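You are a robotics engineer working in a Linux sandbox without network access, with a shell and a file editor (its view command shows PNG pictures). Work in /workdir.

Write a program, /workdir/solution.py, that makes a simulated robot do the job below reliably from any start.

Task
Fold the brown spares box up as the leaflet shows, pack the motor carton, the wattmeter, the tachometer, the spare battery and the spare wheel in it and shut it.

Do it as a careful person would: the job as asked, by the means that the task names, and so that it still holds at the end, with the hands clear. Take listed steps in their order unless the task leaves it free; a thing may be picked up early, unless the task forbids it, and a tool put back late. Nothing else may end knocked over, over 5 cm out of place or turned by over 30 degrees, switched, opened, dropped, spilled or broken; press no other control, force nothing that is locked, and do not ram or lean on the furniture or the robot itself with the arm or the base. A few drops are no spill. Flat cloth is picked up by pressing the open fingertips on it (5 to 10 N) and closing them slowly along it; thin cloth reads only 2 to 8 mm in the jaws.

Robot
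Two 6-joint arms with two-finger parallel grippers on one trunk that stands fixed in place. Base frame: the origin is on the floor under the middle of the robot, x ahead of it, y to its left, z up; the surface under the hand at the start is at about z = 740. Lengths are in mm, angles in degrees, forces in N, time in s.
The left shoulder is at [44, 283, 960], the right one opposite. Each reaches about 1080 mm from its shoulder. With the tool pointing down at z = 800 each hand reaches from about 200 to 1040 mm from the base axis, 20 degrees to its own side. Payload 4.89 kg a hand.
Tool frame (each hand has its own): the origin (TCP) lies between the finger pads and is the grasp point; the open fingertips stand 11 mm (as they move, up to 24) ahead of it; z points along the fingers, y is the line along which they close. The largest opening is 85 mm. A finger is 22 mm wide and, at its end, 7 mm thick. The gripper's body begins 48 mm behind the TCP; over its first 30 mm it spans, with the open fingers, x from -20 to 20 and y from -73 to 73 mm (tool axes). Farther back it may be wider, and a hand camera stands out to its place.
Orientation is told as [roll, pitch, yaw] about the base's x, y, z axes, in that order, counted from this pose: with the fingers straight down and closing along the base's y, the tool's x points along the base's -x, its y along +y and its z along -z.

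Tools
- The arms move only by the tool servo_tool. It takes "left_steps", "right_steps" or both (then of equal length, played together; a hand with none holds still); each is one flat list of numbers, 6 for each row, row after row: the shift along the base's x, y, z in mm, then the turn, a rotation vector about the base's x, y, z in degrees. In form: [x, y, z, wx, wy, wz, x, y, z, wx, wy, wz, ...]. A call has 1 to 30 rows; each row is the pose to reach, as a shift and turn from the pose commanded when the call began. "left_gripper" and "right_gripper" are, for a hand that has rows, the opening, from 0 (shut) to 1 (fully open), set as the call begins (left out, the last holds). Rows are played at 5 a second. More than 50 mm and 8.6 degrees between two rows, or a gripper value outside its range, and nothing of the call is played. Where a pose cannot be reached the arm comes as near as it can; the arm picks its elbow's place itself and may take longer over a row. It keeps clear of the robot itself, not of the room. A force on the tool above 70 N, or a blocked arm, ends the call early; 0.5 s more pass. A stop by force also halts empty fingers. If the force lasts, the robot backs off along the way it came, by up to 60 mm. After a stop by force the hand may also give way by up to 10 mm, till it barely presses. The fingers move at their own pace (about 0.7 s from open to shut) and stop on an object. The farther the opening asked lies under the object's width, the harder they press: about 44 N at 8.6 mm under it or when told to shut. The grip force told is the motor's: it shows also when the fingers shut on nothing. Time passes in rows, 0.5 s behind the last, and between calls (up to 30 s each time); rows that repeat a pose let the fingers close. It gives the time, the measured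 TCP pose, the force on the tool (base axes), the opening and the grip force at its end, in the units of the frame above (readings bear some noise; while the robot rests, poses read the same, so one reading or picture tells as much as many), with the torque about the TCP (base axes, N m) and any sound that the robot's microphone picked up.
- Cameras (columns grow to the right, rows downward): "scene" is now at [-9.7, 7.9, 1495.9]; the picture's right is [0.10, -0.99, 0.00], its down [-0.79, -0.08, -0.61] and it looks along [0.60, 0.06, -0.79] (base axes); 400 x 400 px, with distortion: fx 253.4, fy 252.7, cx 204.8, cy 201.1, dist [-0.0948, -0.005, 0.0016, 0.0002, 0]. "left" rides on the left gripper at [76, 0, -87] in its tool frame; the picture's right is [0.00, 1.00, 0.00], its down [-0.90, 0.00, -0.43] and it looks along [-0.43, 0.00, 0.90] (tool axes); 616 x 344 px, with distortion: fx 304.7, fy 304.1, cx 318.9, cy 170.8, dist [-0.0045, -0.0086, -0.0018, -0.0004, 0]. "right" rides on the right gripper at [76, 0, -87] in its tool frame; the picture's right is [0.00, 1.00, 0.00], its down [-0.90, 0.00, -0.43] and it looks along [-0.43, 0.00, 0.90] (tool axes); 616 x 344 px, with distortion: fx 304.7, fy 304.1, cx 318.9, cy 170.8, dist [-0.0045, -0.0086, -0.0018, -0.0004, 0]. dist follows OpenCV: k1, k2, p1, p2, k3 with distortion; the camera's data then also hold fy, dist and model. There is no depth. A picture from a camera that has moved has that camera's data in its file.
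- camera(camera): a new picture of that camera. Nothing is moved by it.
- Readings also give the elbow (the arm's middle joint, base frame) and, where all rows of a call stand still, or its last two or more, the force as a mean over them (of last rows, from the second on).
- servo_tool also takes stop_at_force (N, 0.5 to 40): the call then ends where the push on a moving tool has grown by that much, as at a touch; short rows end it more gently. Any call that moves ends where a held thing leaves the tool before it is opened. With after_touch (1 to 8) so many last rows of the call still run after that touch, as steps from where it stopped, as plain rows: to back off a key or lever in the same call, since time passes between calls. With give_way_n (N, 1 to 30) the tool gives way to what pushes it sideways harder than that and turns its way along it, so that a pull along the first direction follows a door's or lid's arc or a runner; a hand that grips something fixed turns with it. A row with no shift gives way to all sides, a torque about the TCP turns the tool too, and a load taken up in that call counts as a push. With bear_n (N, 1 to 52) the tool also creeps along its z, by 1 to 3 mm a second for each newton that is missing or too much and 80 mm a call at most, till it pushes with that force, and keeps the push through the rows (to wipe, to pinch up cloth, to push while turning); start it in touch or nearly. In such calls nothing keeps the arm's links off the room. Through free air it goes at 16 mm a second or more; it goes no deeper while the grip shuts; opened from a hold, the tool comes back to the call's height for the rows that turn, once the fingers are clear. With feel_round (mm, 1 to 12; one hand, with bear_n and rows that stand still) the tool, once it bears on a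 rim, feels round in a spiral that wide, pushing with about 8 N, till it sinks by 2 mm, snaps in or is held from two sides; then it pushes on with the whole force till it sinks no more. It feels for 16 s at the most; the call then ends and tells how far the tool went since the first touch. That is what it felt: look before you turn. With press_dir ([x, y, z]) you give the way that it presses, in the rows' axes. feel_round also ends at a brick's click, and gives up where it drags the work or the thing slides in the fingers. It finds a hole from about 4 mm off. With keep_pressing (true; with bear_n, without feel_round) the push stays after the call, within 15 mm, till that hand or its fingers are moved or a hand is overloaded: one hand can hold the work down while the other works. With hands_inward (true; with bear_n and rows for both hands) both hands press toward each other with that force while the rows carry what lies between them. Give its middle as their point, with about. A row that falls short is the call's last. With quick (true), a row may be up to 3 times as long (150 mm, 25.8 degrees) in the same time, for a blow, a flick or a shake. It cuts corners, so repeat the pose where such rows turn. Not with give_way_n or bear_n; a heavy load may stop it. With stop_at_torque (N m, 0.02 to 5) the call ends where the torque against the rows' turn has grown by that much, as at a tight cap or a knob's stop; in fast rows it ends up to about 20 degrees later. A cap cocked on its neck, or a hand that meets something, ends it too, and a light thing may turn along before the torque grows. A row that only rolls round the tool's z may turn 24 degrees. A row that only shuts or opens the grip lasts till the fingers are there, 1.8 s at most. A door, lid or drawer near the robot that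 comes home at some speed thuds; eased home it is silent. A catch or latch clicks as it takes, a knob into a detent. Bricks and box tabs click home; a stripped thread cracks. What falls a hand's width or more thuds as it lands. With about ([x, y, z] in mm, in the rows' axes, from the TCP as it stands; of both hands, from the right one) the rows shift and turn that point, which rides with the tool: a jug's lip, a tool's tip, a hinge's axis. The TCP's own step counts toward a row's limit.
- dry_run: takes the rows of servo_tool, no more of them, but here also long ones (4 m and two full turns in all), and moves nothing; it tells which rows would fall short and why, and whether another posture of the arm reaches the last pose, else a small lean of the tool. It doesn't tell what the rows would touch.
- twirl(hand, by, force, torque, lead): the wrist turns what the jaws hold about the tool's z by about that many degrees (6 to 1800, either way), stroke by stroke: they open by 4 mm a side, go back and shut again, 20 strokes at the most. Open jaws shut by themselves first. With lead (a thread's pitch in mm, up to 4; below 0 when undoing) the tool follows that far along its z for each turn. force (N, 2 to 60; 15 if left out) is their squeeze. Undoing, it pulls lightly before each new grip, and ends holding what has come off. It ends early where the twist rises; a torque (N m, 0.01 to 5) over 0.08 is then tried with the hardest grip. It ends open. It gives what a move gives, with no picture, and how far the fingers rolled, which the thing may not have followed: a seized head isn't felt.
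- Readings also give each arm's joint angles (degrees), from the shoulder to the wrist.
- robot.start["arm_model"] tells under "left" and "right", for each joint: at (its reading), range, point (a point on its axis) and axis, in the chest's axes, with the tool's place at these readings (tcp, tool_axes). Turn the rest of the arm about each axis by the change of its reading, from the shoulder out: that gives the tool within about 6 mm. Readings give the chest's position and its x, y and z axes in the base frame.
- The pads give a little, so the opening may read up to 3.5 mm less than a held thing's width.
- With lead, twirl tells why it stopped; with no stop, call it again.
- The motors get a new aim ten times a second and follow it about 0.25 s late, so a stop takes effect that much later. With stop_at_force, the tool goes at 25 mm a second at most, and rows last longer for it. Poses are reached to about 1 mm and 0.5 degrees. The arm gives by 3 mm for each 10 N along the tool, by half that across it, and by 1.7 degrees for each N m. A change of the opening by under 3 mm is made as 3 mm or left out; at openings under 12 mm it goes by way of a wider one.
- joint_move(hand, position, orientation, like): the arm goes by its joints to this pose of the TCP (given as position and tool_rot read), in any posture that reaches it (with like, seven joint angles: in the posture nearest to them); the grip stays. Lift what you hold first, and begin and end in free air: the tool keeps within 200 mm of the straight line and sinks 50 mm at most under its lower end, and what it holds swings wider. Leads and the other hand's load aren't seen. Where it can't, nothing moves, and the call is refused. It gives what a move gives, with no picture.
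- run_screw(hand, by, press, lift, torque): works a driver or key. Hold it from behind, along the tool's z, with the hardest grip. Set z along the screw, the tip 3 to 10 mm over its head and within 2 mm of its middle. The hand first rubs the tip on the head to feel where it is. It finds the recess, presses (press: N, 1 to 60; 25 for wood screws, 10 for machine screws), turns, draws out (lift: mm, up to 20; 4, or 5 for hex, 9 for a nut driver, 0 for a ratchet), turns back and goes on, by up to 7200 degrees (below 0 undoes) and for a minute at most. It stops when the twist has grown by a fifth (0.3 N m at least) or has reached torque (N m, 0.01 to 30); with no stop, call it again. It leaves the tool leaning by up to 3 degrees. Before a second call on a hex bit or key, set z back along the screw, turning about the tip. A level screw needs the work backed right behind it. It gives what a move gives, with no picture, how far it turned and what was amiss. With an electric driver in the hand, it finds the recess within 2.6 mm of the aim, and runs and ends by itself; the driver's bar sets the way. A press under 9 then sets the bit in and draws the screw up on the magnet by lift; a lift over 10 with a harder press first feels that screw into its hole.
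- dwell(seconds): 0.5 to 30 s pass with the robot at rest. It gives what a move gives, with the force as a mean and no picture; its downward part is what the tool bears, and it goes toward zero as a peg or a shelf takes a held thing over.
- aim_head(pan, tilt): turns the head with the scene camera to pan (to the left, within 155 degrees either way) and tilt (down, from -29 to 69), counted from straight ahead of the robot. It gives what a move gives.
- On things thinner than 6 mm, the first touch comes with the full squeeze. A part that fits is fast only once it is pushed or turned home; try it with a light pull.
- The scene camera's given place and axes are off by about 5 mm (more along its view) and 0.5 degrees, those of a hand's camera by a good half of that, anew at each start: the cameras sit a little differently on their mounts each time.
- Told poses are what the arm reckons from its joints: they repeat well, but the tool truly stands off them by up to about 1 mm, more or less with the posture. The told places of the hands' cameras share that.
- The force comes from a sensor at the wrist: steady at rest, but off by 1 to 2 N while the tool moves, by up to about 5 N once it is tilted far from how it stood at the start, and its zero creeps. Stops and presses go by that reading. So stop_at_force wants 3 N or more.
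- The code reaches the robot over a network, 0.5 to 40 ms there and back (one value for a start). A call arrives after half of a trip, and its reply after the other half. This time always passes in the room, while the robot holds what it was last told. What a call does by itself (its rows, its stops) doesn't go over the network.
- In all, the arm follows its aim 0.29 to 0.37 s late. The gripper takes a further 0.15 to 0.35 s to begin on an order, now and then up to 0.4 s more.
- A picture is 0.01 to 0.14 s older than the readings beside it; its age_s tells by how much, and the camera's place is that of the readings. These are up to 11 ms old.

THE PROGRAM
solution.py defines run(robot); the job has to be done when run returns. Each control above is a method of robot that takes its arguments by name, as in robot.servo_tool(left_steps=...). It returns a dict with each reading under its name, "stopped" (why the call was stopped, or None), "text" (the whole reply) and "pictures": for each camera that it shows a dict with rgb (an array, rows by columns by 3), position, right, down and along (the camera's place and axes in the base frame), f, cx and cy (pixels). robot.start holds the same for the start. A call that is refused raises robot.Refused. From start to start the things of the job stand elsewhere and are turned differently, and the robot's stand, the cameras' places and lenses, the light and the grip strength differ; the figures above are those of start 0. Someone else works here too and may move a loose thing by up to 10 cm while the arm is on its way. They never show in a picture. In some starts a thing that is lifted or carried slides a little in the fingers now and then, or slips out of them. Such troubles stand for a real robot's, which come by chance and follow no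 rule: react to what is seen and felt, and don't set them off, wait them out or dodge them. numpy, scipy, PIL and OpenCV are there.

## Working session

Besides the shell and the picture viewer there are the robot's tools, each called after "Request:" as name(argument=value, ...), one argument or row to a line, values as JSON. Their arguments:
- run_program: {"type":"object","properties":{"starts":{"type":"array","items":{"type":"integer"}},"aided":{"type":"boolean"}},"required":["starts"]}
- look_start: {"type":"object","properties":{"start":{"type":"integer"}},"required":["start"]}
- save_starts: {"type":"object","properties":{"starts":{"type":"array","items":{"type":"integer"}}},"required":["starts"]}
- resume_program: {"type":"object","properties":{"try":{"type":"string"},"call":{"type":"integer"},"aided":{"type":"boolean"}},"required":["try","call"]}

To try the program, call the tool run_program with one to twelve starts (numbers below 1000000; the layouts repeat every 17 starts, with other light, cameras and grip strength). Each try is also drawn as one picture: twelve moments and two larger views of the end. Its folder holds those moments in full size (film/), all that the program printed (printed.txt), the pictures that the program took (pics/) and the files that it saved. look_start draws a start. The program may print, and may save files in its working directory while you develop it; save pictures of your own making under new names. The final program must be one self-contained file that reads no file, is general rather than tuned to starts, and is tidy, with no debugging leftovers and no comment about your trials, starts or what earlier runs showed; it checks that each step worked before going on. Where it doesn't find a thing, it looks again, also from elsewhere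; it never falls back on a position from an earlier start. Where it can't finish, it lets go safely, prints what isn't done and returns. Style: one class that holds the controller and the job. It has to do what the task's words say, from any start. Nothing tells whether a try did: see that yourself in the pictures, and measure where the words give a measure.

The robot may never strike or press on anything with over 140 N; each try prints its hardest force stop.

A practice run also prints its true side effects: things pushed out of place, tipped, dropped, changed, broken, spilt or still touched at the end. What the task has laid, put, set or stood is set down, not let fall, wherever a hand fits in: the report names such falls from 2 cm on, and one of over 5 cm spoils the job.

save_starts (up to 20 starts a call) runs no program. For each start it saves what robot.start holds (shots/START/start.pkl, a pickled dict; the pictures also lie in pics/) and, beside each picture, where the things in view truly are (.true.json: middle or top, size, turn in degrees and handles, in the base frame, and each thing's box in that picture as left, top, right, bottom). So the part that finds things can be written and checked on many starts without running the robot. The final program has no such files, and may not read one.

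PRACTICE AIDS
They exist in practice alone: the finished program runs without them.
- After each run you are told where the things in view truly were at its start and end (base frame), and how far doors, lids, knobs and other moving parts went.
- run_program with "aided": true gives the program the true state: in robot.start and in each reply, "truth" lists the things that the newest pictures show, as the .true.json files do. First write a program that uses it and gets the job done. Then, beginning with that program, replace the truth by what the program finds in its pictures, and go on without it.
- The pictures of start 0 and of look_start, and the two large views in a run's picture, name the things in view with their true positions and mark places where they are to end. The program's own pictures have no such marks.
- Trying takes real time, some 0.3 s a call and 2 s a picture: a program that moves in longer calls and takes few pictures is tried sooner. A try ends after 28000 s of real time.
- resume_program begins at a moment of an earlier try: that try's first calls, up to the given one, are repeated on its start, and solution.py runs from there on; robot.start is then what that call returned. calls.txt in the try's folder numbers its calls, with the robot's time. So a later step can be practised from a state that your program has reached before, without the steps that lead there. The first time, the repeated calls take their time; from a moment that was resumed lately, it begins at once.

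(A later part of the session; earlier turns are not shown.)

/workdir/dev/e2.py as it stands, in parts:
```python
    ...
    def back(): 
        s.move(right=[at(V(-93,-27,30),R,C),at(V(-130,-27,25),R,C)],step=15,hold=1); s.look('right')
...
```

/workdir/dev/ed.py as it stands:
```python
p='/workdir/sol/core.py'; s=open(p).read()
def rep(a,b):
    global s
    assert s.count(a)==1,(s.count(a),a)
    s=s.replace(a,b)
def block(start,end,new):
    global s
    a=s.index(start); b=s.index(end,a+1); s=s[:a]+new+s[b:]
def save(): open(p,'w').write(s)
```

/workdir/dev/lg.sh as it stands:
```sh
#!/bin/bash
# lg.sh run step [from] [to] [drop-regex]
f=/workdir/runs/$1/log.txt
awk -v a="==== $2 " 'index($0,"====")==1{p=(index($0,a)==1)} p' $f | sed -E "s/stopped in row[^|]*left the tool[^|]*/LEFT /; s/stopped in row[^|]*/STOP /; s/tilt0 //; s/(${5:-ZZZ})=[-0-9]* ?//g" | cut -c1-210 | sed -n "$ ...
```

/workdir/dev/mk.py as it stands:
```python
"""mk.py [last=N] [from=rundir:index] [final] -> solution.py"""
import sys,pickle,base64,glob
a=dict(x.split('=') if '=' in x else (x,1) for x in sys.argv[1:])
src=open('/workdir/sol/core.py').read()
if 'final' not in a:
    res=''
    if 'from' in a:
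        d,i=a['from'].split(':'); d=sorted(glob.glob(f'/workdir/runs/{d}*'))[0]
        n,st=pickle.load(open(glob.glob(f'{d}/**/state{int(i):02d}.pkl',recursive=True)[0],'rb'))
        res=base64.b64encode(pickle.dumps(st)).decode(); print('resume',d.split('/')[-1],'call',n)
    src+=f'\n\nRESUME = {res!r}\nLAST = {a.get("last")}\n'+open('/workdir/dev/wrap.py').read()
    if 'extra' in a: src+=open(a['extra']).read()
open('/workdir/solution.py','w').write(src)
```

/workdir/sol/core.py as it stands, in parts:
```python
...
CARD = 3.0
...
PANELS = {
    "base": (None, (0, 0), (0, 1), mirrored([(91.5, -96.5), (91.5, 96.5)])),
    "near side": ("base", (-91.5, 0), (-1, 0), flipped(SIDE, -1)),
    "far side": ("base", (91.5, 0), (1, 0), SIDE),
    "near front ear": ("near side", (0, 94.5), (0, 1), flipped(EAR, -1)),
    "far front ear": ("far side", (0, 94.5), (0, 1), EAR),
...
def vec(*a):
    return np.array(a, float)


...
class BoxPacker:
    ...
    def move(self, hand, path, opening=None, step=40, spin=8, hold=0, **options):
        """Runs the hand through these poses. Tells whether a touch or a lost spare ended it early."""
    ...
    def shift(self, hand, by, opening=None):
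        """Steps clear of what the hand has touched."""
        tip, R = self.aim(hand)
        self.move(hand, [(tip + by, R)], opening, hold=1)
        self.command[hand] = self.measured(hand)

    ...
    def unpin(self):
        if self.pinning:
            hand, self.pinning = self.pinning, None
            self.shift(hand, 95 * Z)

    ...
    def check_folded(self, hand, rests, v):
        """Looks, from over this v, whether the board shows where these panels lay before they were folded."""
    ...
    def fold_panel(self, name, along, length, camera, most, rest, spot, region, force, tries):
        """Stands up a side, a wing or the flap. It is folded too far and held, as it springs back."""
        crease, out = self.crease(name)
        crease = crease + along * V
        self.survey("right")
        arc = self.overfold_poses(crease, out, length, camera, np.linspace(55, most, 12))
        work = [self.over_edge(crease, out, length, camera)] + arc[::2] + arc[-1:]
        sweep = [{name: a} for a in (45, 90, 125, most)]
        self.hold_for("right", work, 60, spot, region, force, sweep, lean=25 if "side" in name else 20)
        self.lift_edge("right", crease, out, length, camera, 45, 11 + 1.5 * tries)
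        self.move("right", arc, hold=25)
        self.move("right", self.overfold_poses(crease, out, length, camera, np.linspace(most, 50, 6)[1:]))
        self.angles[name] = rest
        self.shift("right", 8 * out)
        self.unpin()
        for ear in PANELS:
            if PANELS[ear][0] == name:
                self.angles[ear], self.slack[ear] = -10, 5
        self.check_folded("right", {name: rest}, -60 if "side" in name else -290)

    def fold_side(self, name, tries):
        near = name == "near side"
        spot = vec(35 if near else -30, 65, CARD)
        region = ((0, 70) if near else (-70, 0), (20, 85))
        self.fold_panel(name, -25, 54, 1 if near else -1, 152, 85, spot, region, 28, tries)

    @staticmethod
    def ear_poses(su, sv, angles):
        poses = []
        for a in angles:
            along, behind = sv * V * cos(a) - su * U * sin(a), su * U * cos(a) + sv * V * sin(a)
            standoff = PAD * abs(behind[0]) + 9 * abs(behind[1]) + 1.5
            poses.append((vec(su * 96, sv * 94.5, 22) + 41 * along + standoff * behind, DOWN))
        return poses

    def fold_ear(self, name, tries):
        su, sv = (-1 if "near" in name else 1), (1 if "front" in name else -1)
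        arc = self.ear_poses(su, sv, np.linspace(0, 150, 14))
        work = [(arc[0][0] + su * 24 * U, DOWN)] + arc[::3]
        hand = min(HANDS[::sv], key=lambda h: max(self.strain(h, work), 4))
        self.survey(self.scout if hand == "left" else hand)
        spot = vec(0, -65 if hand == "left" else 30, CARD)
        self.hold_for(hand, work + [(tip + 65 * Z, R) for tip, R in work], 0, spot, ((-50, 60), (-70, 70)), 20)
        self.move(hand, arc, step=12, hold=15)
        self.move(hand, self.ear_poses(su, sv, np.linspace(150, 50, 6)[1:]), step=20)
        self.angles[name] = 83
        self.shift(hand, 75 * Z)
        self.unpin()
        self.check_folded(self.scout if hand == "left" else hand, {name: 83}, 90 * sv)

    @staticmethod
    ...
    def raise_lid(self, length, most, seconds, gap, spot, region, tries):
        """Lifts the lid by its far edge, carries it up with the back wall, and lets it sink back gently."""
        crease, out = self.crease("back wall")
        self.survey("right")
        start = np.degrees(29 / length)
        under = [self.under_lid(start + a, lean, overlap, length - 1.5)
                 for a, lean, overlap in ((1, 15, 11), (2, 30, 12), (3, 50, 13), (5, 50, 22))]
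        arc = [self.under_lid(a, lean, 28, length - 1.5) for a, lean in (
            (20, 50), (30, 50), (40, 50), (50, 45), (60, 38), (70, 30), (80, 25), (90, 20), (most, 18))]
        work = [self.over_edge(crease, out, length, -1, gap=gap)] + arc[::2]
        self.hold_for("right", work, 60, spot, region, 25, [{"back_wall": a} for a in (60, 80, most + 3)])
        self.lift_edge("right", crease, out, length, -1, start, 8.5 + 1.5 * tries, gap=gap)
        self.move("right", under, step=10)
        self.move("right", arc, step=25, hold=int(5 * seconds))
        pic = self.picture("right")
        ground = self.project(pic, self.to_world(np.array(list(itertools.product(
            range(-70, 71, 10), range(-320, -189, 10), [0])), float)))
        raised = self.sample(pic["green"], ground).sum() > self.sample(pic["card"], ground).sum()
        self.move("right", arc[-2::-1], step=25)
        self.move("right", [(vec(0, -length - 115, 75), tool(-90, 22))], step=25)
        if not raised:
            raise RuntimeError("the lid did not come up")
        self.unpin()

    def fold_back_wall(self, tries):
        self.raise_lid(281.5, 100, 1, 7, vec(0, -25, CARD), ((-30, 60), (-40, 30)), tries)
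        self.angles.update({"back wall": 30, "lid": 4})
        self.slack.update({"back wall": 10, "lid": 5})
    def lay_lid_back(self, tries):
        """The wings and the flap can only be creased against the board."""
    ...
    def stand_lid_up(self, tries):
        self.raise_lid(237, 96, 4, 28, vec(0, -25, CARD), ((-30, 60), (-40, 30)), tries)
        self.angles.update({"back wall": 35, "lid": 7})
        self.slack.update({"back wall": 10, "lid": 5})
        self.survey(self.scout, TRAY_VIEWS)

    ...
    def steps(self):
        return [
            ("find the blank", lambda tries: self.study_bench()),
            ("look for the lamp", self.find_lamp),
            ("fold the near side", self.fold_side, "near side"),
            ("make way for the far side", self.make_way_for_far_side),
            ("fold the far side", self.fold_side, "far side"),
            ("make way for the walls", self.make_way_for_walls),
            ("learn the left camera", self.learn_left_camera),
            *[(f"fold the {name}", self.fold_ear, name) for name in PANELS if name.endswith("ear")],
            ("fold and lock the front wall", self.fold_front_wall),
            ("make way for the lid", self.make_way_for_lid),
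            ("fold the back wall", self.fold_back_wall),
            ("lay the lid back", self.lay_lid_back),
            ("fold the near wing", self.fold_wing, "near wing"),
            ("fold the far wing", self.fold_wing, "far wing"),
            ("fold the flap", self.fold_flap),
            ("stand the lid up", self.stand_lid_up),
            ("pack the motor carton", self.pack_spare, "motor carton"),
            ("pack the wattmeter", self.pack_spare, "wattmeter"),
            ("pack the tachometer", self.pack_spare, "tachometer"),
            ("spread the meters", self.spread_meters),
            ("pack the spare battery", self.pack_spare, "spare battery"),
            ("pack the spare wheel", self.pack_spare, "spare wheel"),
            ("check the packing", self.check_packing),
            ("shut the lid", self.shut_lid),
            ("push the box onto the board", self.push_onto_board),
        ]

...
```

```bash
cd /workdir && dev/lg.sh 064_start1012 13 1 24 | cut -c1-200; python3 - <<'E'
from PIL import Image
a=Image.open('runs/062_start1012/pics/249_right.png').convert('RGB').crop((180,120,460,280)).resize((840,480),Image.LANCZOS)
b=Image.open('runs/062_start1012/pics/227_right.png').convert('RGB')
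im=Image.new('RGB',(840,480+344)); im.paste(a,(0,0)); im.paste(b,(0,480)); im.save('pics/m.png')
E
```

```text
==== 13 fold the back wall (call 1)
  2 428.6 picture_from   R tip[-59.8 -90.2 220.3] F[ 0.6 -0.1  0.1] o85.1 | err[-25.1   1.6   0.5] FW=90 IW=92 LBE=82 LFE=90 RBE=85 RFE=90 RS=90 WT=87
  3 PIC right
    FIT [ 647.6 -132.7   -1.7] (257, 0) NBE=83 FBE=81 | err[-1.4  0.3  0.3] FW=90 IW=92 LBE=82 LFE=90 RBE=85 RFE=90 RS=90 WT=87
    PIN left [ -7.5 -22.5   7.4] [-45. -20.  -0.] strain -152
  4 433.2 hold_for       R tip[   0.6 -395.8    4.4] F[ 0.2 -0.2  0.8] o60.5 | err[-1.4  0.3  0.3] FW=90 IW=92 LFE=90 RFE=90 WT=87
  5 437.4 pin            L tip[ -7.  -22.5  14. ] F[-0.6 -1.2  1.2] o0.0 | err[-1.4  0.3  0.3] FW=90 IW=92 LBE=82 LS=89 RBE=85 RS=90 WT=87
  6 439.2 pin            L tip[ -6.6 -22.8   5.3] F[-5.5 -0.6 25.7] o0.0 | err[-1.4  0.3  0.3] FW=90 IW=92 LBE=82 LS=89 RBE=85 RS=90 WT=87
  7 PIC right
    FIT [ 647.7 -132.4   -1.7] (36, 0) NBE=83 FBE=81 | err[-1.3  0.6  0.3] FW=90 IW=92 LBE=82 LS=89 RBE=85 RS=90 WT=87
  8 440.3 lift_edge      R tip[   0.2 -396.2    5.3] F[ 0.2 -0.1  0.5] o60.5 | err[-1.3  0.6  0.3] FW=90 IW=92 LBE=82 LS=89 RBE=85 RS=90 WT=87
  9 442.4 lift_edge      R tip[   0.1 -395.    -4.6] F[ 0.  -0.2  0.6] o60.5 STOP | err[-1.3  0.6  0.3] FW=90 IW=92 LBE=82 LS=89 RBE=85 RS=90 WT=87
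 10 445.3 lift_edge      R tip[   0.5 -391.    -4.5] F[-0.1 -7.4  1.3] o60.5 | err[-1.3  0.6  0.3] FW=90 IW=92 LBE=82 LS=89 RBE=85 RS=90 WT=87
 11 450.2 lift_edge      R tip[  -0.9 -389.7   20.9] F[ 0.1 -9.3  0.7] o60.0 | err[-1.3  0.6  0.3] FW=90 IW=92 LBE=82 LS=89 RBE=85 RS=90 WT=87
 12 452.7 raise_lid      R tip[   0.  -355.4   26.6] F[ 1.1 -1.1  2. ] o60.5 | err[-1.3 -0.4  0.3] FW=90 IW=92 LBE=82 LS=89 LF=1 RBE=85 RS=90 WT=87
 13 458.0 raise_lid      R tip[ -0.8 -45.  240.7] F[ 0.5 -0.6  0.5] o60.5 | err[-2.3 -0.4  0.3] BW=3 FW=90 IW=92 LBE=82 LS=89 RBE=85 RS=90 WT=87
 14 PIC right
 15 462.0 raise_lid      R tip[  -0.3 -339.    66. ] F[1.6 0.3 2.4] o60.5 | err[-2.3  0.6  0.3] FW=90 IW=92 LBE=82 LS=89 LF=1 RBE=85 RS=90 WT=87
 16 463.5 raise_lid      R tip[   0.  -393.6   75.2] F[0.7 0.4 0.8] o60.5 | err[-2.3  0.6  0.3] FW=90 IW=92 LBE=82 LS=89 LF=1 RBE=85 RS=90 WT=87
!!!! RuntimeError('the lid did not come up')
 17 464.6 lift_clear     R tip[  -0.4 -393.4  109.2] F[ 0.5 -0.4  0.7] o60.5 | err[-2.3  0.6  0.3] FW=90 IW=92 LBE=82 LS=89 LF=1 RBE=85 RS=90 WT=87
 18 466.1 lift_clear     L tip[ -7.2 -22.4  97.2] F[-0.1 -1.5  1.2] o0.0 | err[-2.3  0.6  0.3] FW=90 IW=92 LBE=82 LS=89 LF=1 RBE=85 RS=90 WT=87
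 19 469.2 make_room      L tip[-60.6 259.8 169.7] F[ 0.6 -1.4  1.4] o0.0 | err[-2.3  0.6  0.3] FW=90 IW=92 LFE=90 L=17 LF=1 RFE=90 WT=87
 20 474.1 picture_from   R tip[-59.5 -90.5 219.5] F[ 0.  -0.7  0.8] o85.1 | err[-2.3  0.6  0.3] BW=3 FW=90 IW=92 LBE=82 RBE=85 RFE=90 RS=90 WT=87
```

View /workdir/pics/m.png

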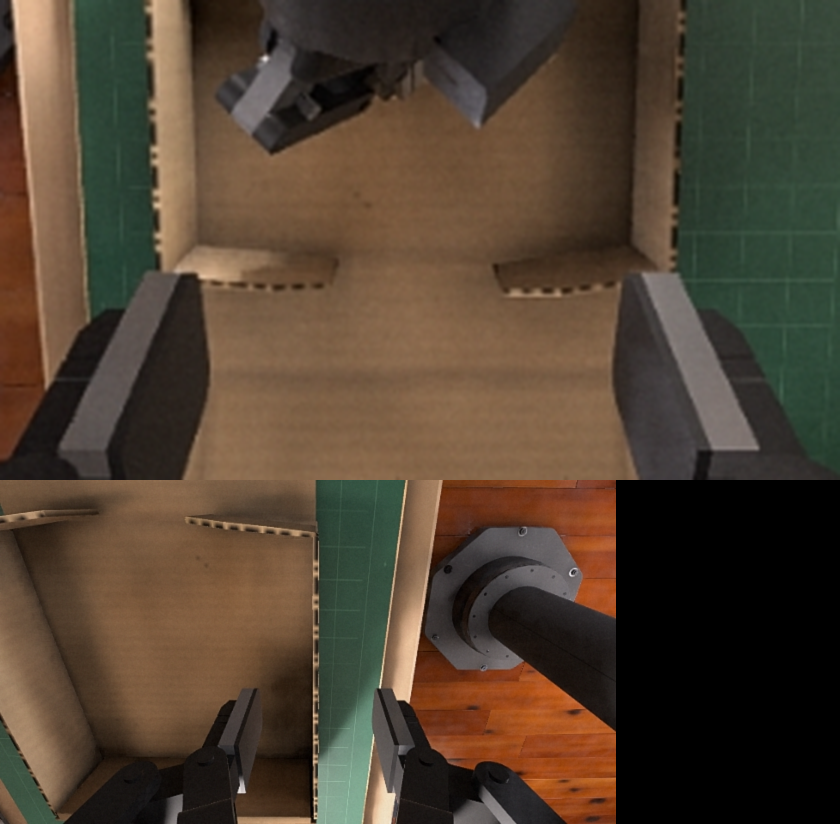

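```bash
cd /workdir && python3 - <<'E'
import glob,re
import numpy as np
rows=[]
for f in sorted(glob.glob('runs/05[0-8]_*/log.txt')):
    t=open(f).read()
    for m in re.finditer(r'==== \d+ fold the (near|far) (front|back) ear(.*?)(?=====)',t,re.S):
        k='L' if m[1]=='far' else 'R'; e=k+m[2][0].upper()+'E'; s=m[1][0].upper()+'S'
        fit=re.findall(r'FIT.*? %s=(\d+).*?\|.*? %sS=(\d+)'%(s,k),m[3])
        a=[int(x) for x in re.findall(r'\|.*? %s=(-?\d+)'%e,m[3])]
        if fit and a: rows.append((m[1]+m[2],int(fit[0][0]),int(fit[0][1]),max(a),a[-1]))
for n in sorted({r[0] for r in rows}):
    a=np.array([r[1:] for r in rows if r[0]==n]); print(n,len(a),'fit side, true side, max, rest: min',a.min(0),'mean',a.mean(0).round(1),'max',a.max(0))
E
```

```text
farback 25 fit side, true side, max, rest: min [ 79  79 145  82] mean [ 81.6  80.2 147.1  83.6] max [ 83  82 149  85]
farfront 25 fit side, true side, max, rest: min [ 84  84 144  81] mean [ 85.7  84.5 146.5  83.2] max [ 89  85 148  85]
nearback 25 fit side, true side, max, rest: min [ 79  80 146  83] mean [ 80.6  80.7 148.1  84.4] max [ 82  82 150  86]
nearfront 25 fit side, true side, max, rest: min [ 81  85 145  82] mean [ 86.   85.2 148.3  84.2] max [ 90  86 151  86]
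```

```bash
cd /workdir && python3 - <<'E'
exec(open('/workdir/dev/ed.py').read())
rep('''    def fold_ear(self, name, tries):
        su, sv = (-1 if "near" in name else 1), (1 if "front" in name else -1)
        arc = self.ear_poses(su, sv, np.linspace(0, 150, 14))
''','''    def fold_ear(self, name, most, tries):
        su, sv = (-1 if "near" in name else 1), (1 if "front" in name else -1)
        arc = self.ear_poses(su, sv, np.linspace(0, most, 14))
''')
rep('''        self.move(hand, self.ear_poses(su, sv, np.linspace(150, 50, 6)[1:]), step=20)
        self.angles[name] = 83
        self.shift(hand, 75 * Z)
        self.unpin()
        self.check_folded(self.scout if hand == "left" else hand, {name: 83}, 90 * sv)
''','''        self.move(hand, self.ear_poses(su, sv, np.linspace(most, 50, 6)[1:]), step=20)
        self.angles[name] = rest = 0.555 * most
        self.shift(hand, 75 * Z)
        self.unpin()
        self.check_folded(self.scout if hand == "left" else hand, {name: rest}, 90 * sv)
''')
rep('''        """Lifts the lid by its far edge, carries it up with the back wall, and lets it sink back gently."""
''','''        """Carries the lid up by its far edge and lets it sink back. Tells whether the back wall went with it."""
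''')
rep('''        if not raised:
            raise RuntimeError("the lid did not come up")
        self.unpin()

    def fold_back_wall(self, tries):
        self.raise_lid(281.5, 100, 1, 7, vec(0, -25, CARD), ((-30, 60), (-40, 30)), tries)
''','''        self.unpin()
        return raised

    def fold_back_wall(self, tries):
        """An ear that stands out over the crease holds the wall down; then both ears are pushed farther in."""
        if not self.raise_lid(281.5, 100, 1, 7, vec(0, -25, CARD), ((-30, 60), (-40, 30)), tries):
            self.shift("right", 40 * Z)
            self.lay_lid_back(tries)
            for name in ("near back ear", "far back ear"):
                self.fold_ear(name, 153 + 2 * tries, tries)
            raise RuntimeError("the back wall did not come up")
''')
rep('''        self.raise_lid(237, 96, 4, 28, vec(0, -25, CARD), ((-30, 60), (-40, 30)), tries)
''','''        if not self.raise_lid(237, 96, 4, 28, vec(0, -25, CARD), ((-30, 60), (-40, 30)), tries):
            raise RuntimeError("the lid did not come up")
''')
rep('''            *[(f"fold the {name}", self.fold_ear, name) for name in PANELS if name.endswith("ear")],
''','''            ("fold the near front ear", self.fold_ear, "near front ear", 150),
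            ("fold the far front ear", self.fold_ear, "far front ear", 150),
            ("fold the near back ear", self.fold_ear, "near back ear", 157),
            ("fold the far back ear", self.fold_ear, "far back ear", 157),
''')
save()
E
python3 dev/mk.py from=063_start1012:13
```

```text
resume 063_start1012 call 196
```

Request:
resume_program(
  try="062_start1012",
  call=197,
  aided=true,
)

```text
start 1012: the program ran to its end; ended at 1106 s after 280 calls; force stops 0; side effects: none; picture: runs/065_start1012/film.png
truly, at the start (base frame, mm): brown spares box middle [685.0, -108.0, 756.0], turned 178.0 degrees; motor carton middle [784.0, 242.0, 766.0], turned -92.0 degrees; brown spares box inside top [685.0, -110.0, 758.0], turned 178.0 degrees; wattmeter middle [694.0, 245.0, 765.0], turned -92.0 degrees; tachometer middle [604.0, 247.0, 765.0], turned -92.0 degrees; spare battery middle [850.0, 135.0, 766.0], turned -89.0 degrees; spare wheel middle [612.0, 149.0, 763.0], turned -92.0 degrees; brown spares box right side middle [567.0, -105.0, 756.0], turned to 0.0 degrees (shut 90.0, open 0.0); brown spares box right back ear middle [563.0, -227.0, 756.0], turned to 0.0 degrees (shut 90.0, open 0.0); packing board middle [678.0, -150.0, 747.0], turned -92.0 degrees; brown spares box back wall middle [681.0, -231.0, 756.0], turned to -0.0 degrees (shut 90.0, open 0.0); brown spares box right front ear middle [570.0, 18.0, 756.0], turned to -0.0 degrees (shut 90.0, open 0.0); brown spares box right lid wing middle [570.0, -350.0, 756.0], turned to 0.0 degrees (shut 90.0, open 0.0); brown spares box front wall middle [688.0, 15.0, 756.0], turned to -0.0 degrees (shut 90.0, open 0.0); brown spares box lid middle [678.0,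 -349.0, 756.0], turned to 0.0 degrees (shut 90.0, open 0.0); brown spares box left side middle [803.0, -111.0, 756.0], turned to 0.0 degrees (shut 90.0, open 0.0)
truly, at the end (base frame, mm): brown spares box middle [653.0, -133.0, 756.0], turned 179.0 degrees; motor carton middle [786.0, 242.0, 766.0], turned -92.0 degrees; brown spares box inside top [653.0, -135.0, 758.0], turned 179.0 degrees; wattmeter middle [696.0, 244.0, 765.0], turned -92.0 degrees; tachometer middle [606.0, 247.0, 765.0], turned -92.0 degrees; spare battery middle [852.0, 134.0, 766.0], turned -89.0 degrees; spare wheel middle [613.0, 149.0, 763.0], turned -92.0 degrees; brown spares box wall top middle [655.0, -39.0, 810.0], turned to 86.6 degrees (shut 90.0, open 0.0); brown spares box inner wall middle [655.0, -43.0, 784.0], turned to 92.6 degrees (shut 90.0, open 0.0); brown spares box front wall middle [655.0, -36.0, 783.0], turned to 89.5 degrees (shut 90.0, open 0.0); brown spares box right front ear middle [592.0, -38.0, 783.0], turned to 89.6 degrees (shut 90.0, open 0.0); brown spares box left front ear middle [717.0, -41.0, 784.0], turned to 89.6 degrees (shut 90.0, open 0.0); brown spares box right side middle [561.0, -131.0, 783.0], turned to 89.4 degrees (shut 90.0, open 0.0); brown spares box left side middle [745.0, -135.0, 783.0], turned to 89.0 degrees (shut 90.0, open 0.0); packing board middle [680.0, -150.0, 747.0], turned -92.0 degrees; brown spares box right back ear middle [589.0, -221.0, 783.0], turned to 98.8 degrees (shut 90.0, open 0.0)
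truly, parts that move: brown spares box right side turns from 90 (shut) to 0 (open) degrees: 0 at the start, 0 to 89.6 on the way, 89.4 at the end; brown spares box right back ear turns from 90 (shut) to 0 (open) degrees: 0 at the start, 0 to 165.4 on the way, 98.8 at the end; brown spares box back wall turns from 90 (shut) to 0 (open) degrees: -0 at the start, -0.2 to 6 on the way, 1 at the end; brown spares box right front ear turns from 90 (shut) to 0 (open) degrees: -0 at the start, -0 to 89.6 on the way, 89.6 at the end; brown spares box right lid wing turns from 90 (shut) to 0 (open) degrees: 0 at the start, 0 to 0 on the way, 0 at the end; brown spares box front wall turns from 90 (shut) to 0 (open) degrees: -0 at the start, -0 to 89.5 on the way, 89.5 at the end; brown spares box lid turns from 90 (shut) to 0 (open) degrees: 0 at the start, -0.1 to 19.6 on the way, 2.5 at the end; brown spares box left side turns from 90 (shut) to 0 (open) degrees: 0 at the start, 0 to 89.1 on the way, 89 at the end
Trying to fold the back wall: the back wall did not come up.
Trying to fold the back wall: the back wall did not come up.
Trying to fold the back wall: the back wall did not come up.
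Trying to fold the back wall: the back wall did not come up.
Trying to fold the back wall: the back wall did not come up.
Not done: fold the back wall, lay the lid back, fold the near wing, fold the far wing, fold the flap, stand the lid up, pack the motor carton, pack the wattmeter, pack the tachometer, spread the meters, pack the spare battery, pack the spare wheel, check the packing, shut the lid, push the box onto the board.
t=1106
```

```bash
cd /workdir && dev/lg.sh 065_start1012 13 14 95 | sed 's/FW=90 //; s/IW=9[0-9] //; s/WT=8[0-9]//; s/[LR]FE=90 //g; s/err\[[^]]*\] //' | cut -c1-170
```

```text
 11 451.4 lift_edge      R tip[  -1.5 -390.    20.5] F[ 0.8 -9.7  0.5] o60.0 | BW=2 LBE=82 LS=89 RS=90 
 12 454.8 raise_lid      R tip[   0.  -355.    26.5] F[ 1.7 -0.5  1.5] o60.5 | BW=6 LBE=82 LS=89 LF=2 RS=90 
 13 460.1 raise_lid      R tip[ -0.3 -45.4 240.4] F[ 0.5 -0.9  1.1] o60.5 | BW=3 LBE=82 LS=89 L=20 RS=90 
 14 PIC right
 15 464.0 raise_lid      R tip[   0.1 -339.3   65.3] F[ 1.4 -0.1  2.9] o60.5 | LBE=82 LS=89 LF=1 RBE=85 RS=90 
 16 465.5 raise_lid      R tip[  -0.3 -393.6   74.5] F[0.8 0.5 1.1] o60.5 | LBE=82 LS=89 LF=1 RBE=85 RS=90 
 17 467.0 unpin          L tip[ -7.2 -22.4  87.7] F[-0.1 -1.5  0.9] o0.0 | LBE=82 LS=89 LF=1 RBE=85 RS=90 
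 18 468.1 fold_back_wall R tip[   0.6 -394.   113.9] F[ 0.9 -0.1  0.7] o60.5 | LBE=82 LS=89 LF=1 RBE=85 RS=90 
    PIN left [  0.  -25.    5.4] [  0. -20.  -0.] strain -145
 19 473.3 lay_lid_back   R tip[   0.  -157.4  195.3] F[ 0.3 -1.   0.6] o0.0 | BW=3 LBE=82 LS=89 RBE=85 RS=90 
 20 476.2 pin            L tip[ -0.1 -25.1  12.4] F[-0.1 -1.6  1.2] o0.0 | BW=3 LBE=82 LS=89 RBE=85 RS=90 
 21 478.1 pin            L tip[ -0.3 -25.    3.2] F[-4.9  1.5 18.6] o0.0 | BW=3 LBE=82 LS=89 RBE=85 RS=90 
 22 484.8 lay_lid_back   R tip[  -0.5 -301.7    3.9] F[0.7 0.3 1.6] o0.0 | LBE=82 LS=89 LF=1 RBE=85 RS=90
 23 486.3 lay_lid_back   R tip[  -1.  -316.3  113.7] F[0.9 0.  0.4] o0.0 | BW=2 LBE=82 LS=89 RBE=85 RS=90 
 24 487.8 unpin          L tip[ -0.8 -25.1  88.5] F[-0.4 -1.5  0.9] o0.0 | LBE=82 LS=89 LF=1 RBE=85 RS=90 
 25 490.6 make_room      L tip[-59.8 260.5 170.5] F[ 0.4 -0.8  0.7] o0.0 | BW=2 L=4 LF=1 RBE=85 
 26 494.3 picture_from   R tip[-58.8 -90.1 219.3] F[-0.2  0.1  0.4] o85.1 | BW=2 LBE=82 LS=89 RBE=85 RS=90 
 27 PIC right
    FIT [ 649.5 -132.5   -1.3] (259, 0) NBE=83 FBE=80 BW=2 L=3 | BW=2 LBE=82 LS=89 RBE=85 RS=90 
    PIN left [ 0.  30.   6.8] [-90. -20.  -0.] strain -177
 28 498.9 hold_for       R tip[-132.7 -134.8   23.3] F[ 0.2 -0.4  1. ] o0.0 | BW=2 LBE=82 L=4 RBE=85 RS=90 
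 29 503.4 pin            L tip[ 0.2 29.7 13.4] F[-0.4 -1.4  1.1] o0.0 | BW=2 LS=89 RBE=85 RS=90 
 30 505.4 pin            L tip[ 0.3 29.5  6.3] F[-5.5  0.4 19.6] o0.0 | BW=2 LS=89 RBE=85 RS=90 
 31 PIC right
    FIT [ 650.7 -133.    -1.3] (52, 0) NBE=83 FBE=80 BW=2 L=3 | BW=2 LS=89 RBE=85 RS=90 
 33 513.0 fold_ear       R tip[-63.6 -65.1  22. ] F[ 1.1 -0.5  0.8] o0.0 | BW=2 LBE=82 LS=89 RBE=155 RS=90 
 34 514.7 fold_ear       R tip[ -74.8 -132.4   21.9] F[-0.2 -0.4  0.4] o0.0 | BW=2 LS=89 RBE=91 RS=90 
 35 517.0 fold_ear       R tip[ -74.6 -133.2   96.4] F[ 0.1 -0.5  0. ] o0.0 | BW=2 LBE=82 LS=89 RBE=91 RS=90 
 36 518.5 unpin          L tip[-1.2 30.  92. ] F[-0.4 -1.7  0.8] o0.0 | BW=2 LS=89 RBE=91 RS=90 
 37 523.2 picture_from   R tip[  0.5 -89.3 219.5] F[ 0.2 -0.7  0. ] o85.1 | BW=2 LBE=82 LS=89 RBE=91 RS=90 
 38 PIC right
    FIT [ 650.5 -133.    -1.3] (150, 0) NBE=85 FBE=80 BW=2 L=2 | LS=89 RBE=91 RS=90 
 39 527.2 picture_from   R tip[-59.2 -90.1 220.3] F[ 0.  -0.5  0. ] o85.1 | LS=89 RBE=91 RS=90 
 40 PIC right
    FIT [ 650.  -132.8   -1.3] (223, 0) NBE=85 FBE=80 BW=2 L=3 | BW=2 LBE=82 LS=89 RBE=91 RS=90 
    PIN left [ 0.  30.   6.8] [-90. -20.  -0.] strain -177
 41 531.3 hold_for       R tip[ 131.9 -135.8   21.8] F[0.2 0.1 0.5] o0.0 | BW=2 LBE=82 LS=89 RS=90 
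 42 533.2 pin            L tip[ 0.3 30.  14. ] F[-0.5 -1.6  1.3] o0.0 | BW=2 LBE=82 LS=89 RS=90 
 43 535.1 pin            L tip[ 0.3 30.1  6.4] F[-4.3 -0.2 19.7] o0.0 | BW=2 LBE=82 LS=89 RS=90 
 44 PIC right
    FIT [ 650.  -132.9   -1.4] (34, 0) NBE=85 FBE=80 BW=2 L=3 | BW=2 LBE=82 LS=89 RS=90 
 45 541.9 fold_ear       R tip[ 62.7 -64.7  22.9] F[-0.7 -0.4  0.4] o0.0 | BW=2 LBE=153 LS=89 RS=90 
 46 543.6 fold_ear       R tip[  74.2 -132.5   22.5] F[-0.4 -0.1 -0.4] o0.0 | BW=2 LBE=89 LS=89 RS=90 
 47 544.9 fold_ear       R tip[  73.8 -132.5   97.4] F[-0.7 -0.8 -0.3] o0.0 | BW=2 LBE=89 LS=89 RS=90 
 48 546.4 unpin          L tip[-0.4 30.4 91.9] F[-0.2 -1.7  0.5] o0.0 | BW=2 LBE=89 LS=89 RS=90 
 49 551.3 picture_from   R tip[  0.6 -90.4 219.9] F[-0.1 -0.3  0. ] o85.1 | BW=2 LBE=89 LS=89 L=4 RS=90 
 50 PIC right
    FIT [ 650.5 -133.2   -1.1] (154, 0) NBE=85 FBE=85 BW=1 L=3 | LS=89 RBE=91 RS=90 
!!!! RuntimeError('the back wall did not come up')
 51 552.6 lift_clear     L tip[ -0.6  30.3 110.1] F[-0.3 -1.8  1.2] o0.0 | LS=89 RBE=91 RS=90 
 52 556.5 picture_from   R tip[-59.9 -89.3 220.1] F[-0.2 -0.   0.8] o85.1 | LS=89 RBE=91 RS=90 
 53 PIC right
    FIT [ 650.3 -132.7   -1.2] (241, 0) NBE=85 FBE=87 BW=2 L=4 | BW=2 LBE=89 LS=89 RBE=91 RS=90 
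    PIN left [-7.5 -5.   7.4] [-45. -20.  -0.] strain -162
 54 561.5 hold_for       R tip[   0.8 -396.1    5. ] F[-0.2 -0.   0.1] o60.5 | LS=89 L=4 LF=1 RBE=91 RS=90 
 55 564.4 pin            L tip[-7.3 -4.7 14.5] F[-0.2 -2.2  1.4] o0.0 | LBE=89 LS=89 LF=1 RBE=91 RS=90 
 56 566.3 pin            L tip[-7.2 -4.9  5.3] F[-5.6  1.3 25.2] o0.0 | LBE=89 LS=89 LF=1 RBE=91 RS=90 
 57 PIC right
    FIT [ 650.7 -132.2   -1.1] (40, 0) NBE=85 FBE=87 BW=2 L=4 | BW=2 LBE=89 LS=89 LF=1 RS=90 
 58 567.3 lift_edge      R tip[  -0.  -396.2    5. ] F[-0.1 -0.2  0.5] o60.5 | BW=2 LBE=89 LS=89 LF=1 RS=90 
 59 569.4 lift_edge      R tip[  -0.2 -394.4   -4.3] F[-0.6 -0.3  1. ] o60.5 STOP | BW=2 LBE=89 LS=89 LF=1 RS=90 
 60 572.3 lift_edge      R tip[   0.  -390.4   -4.6] F[ 0.8 -9.1  0.7] o60.5 | BW=2 LBE=89 LS=89 LF=0 RS=90 
 61 577.2 lift_edge      R tip[  -0.8 -386.9   20.9] F[ 2.2 -7.9  0.7] o59.6 | LBE=89 LS=89 LF=-1 RS=90 
 62 579.7 raise_lid      R tip[  -0.2 -354.2   26.9] F[ 1.2 -0.3  2.1] o60.5 | BW=1 LBE=89 LS=89 LF=-1 RS=90 
 63 585.0 raise_lid      R tip[ -0.2 -44.2 240.5] F[-0.2 -0.6  1.2] o60.5 | BW=1 LBE=89 LS=89 L=18 RS=90 
 64 PIC right
 65 588.9 raise_lid      R tip[  -0.5 -337.1   66. ] F[ 1.4 -0.1  2.7] o60.5 | LBE=89 LS=89 LF=1 RBE=91 RS=90 
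 66 590.4 raise_lid      R tip[   0.6 -392.7   74.8] F[0.4 0.3 1. ] o60.5 | LBE=89 LS=89 LF=1 RBE=91 RS=90 
 67 591.9 unpin          L tip[-7.9 -5.  88.5] F[-0.2 -1.8  1.1] o0.0 | LBE=89 LS=89 LF=1 RBE=91 RS=90 
 68 593.0 fold_back_wall R tip[   0.2 -392.7  114.9] F[0.4 0.1 0.1] o60.5 | LBE=89 LS=89 LF=1 RBE=91 RS=90 
    PIN left [  0.  -25.    5.4] [  0. -20.  -0.] strain -143
 69 598.0 lay_lid_back   R tip[   0.7 -157.5  194.9] F[ 0.2 -0.8  0. ] o0.0 | BW=1 LBE=89 LS=89 RBE=91 RS=90 
 70 600.9 pin            L tip[ -0.1 -25.   12.3] F[-0.1 -2.1  1.1] o0.0 | BW=1 LBE=89 LS=89 RBE=91 RS=90 
 71 602.8 pin            L tip[ -0.1 -25.    3.1] F[-4.4  0.6 18.8] o0.0 | BW=1 LBE=89 LS=89 RBE=91 RS=90 
 72 609.5 lay_lid_back   R tip[  -0.5 -301.3    3.8] F[0.9 0.2 3.1] o0.0 | LBE=89 LS=89 LF=1 RBE=91 RS=90
 73 611.0 lay_lid_back   R tip[  -1.1 -316.3  113.2] F[0.3 0.8 0.9] o0.0 | BW=1 LBE=89 LS=89 RBE=91 RS=90 
 74 612.5 unpin          L tip[  0.2 -25.1  88.6] F[ 0.  -2.3  0.8] o0.0 | LBE=89 LS=89 LF=1 RBE=91 RS=90 
 75 615.3 make_room      L tip[-60.8 260.  170.5] F[ 0.3 -1.2  0.7] o0.0 | BW=1 LBE=89 L=4 LF=1 
 76 618.8 picture_from   R tip[-59.5 -90.3 220.2] F[ 0.5 -0.3  0.2] o84.9 | BW=1 LBE=89 LS=89 RBE=91 RS=90 
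 77 PIC right
    FIT [ 651.2 -133.1   -1. ] (263, 0) NBE=85 FBE=87 BW=2 L=3 | BW=1 LBE=89 LS=89 RBE=91 RS=90 
    PIN left [ 0.  30.   6.8] [-90. -20.  -0.] strain -176
```

```bash
cd /workdir && cp sol/core_062.py sol/core.py && python3 - <<'E'
exec(open('/workdir/dev/ed.py').read())
rep('''    def fold_ear(self, name, tries):
        su, sv = (-1 if "near" in name else 1), (1 if "front" in name else -1)
        arc = self.ear_poses(su, sv, np.linspace(0, 150, 14))
''','''    def fold_ear(self, name, tries):
        """A back ear has to end square: standing out over the back wall's crease, it would hold that wall down."""
        su, sv = (-1 if "near" in name else 1), (1 if "front" in name else -1)
        most, rest = (150, 83) if "front" in name else (156, 88)
        arc = self.ear_poses(su, sv, np.linspace(0, most, 14))
''')
rep('''        self.move(hand, self.ear_poses(su, sv, np.linspace(150, 50, 6)[1:]), step=20)
        self.angles[name] = 83
        self.shift(hand, 75 * Z)
        self.unpin()
        self.check_folded(self.scout if hand == "left" else hand, {name: 83}, 90 * sv)
''','''        self.move(hand, self.ear_poses(su, sv, np.linspace(most, 50, 6)[1:]), step=20)
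        self.angles[name] = rest
        self.shift(hand, 75 * Z)
        self.unpin()
        self.check_folded(self.scout if hand == "left" else hand, {name: rest}, 90 * sv)
''')
save()
E
awk 'length>120' sol/core.py | wc -l; cp sol/core.py sol/core_066.py; python3 dev/mk.py final
```

```text
0
```

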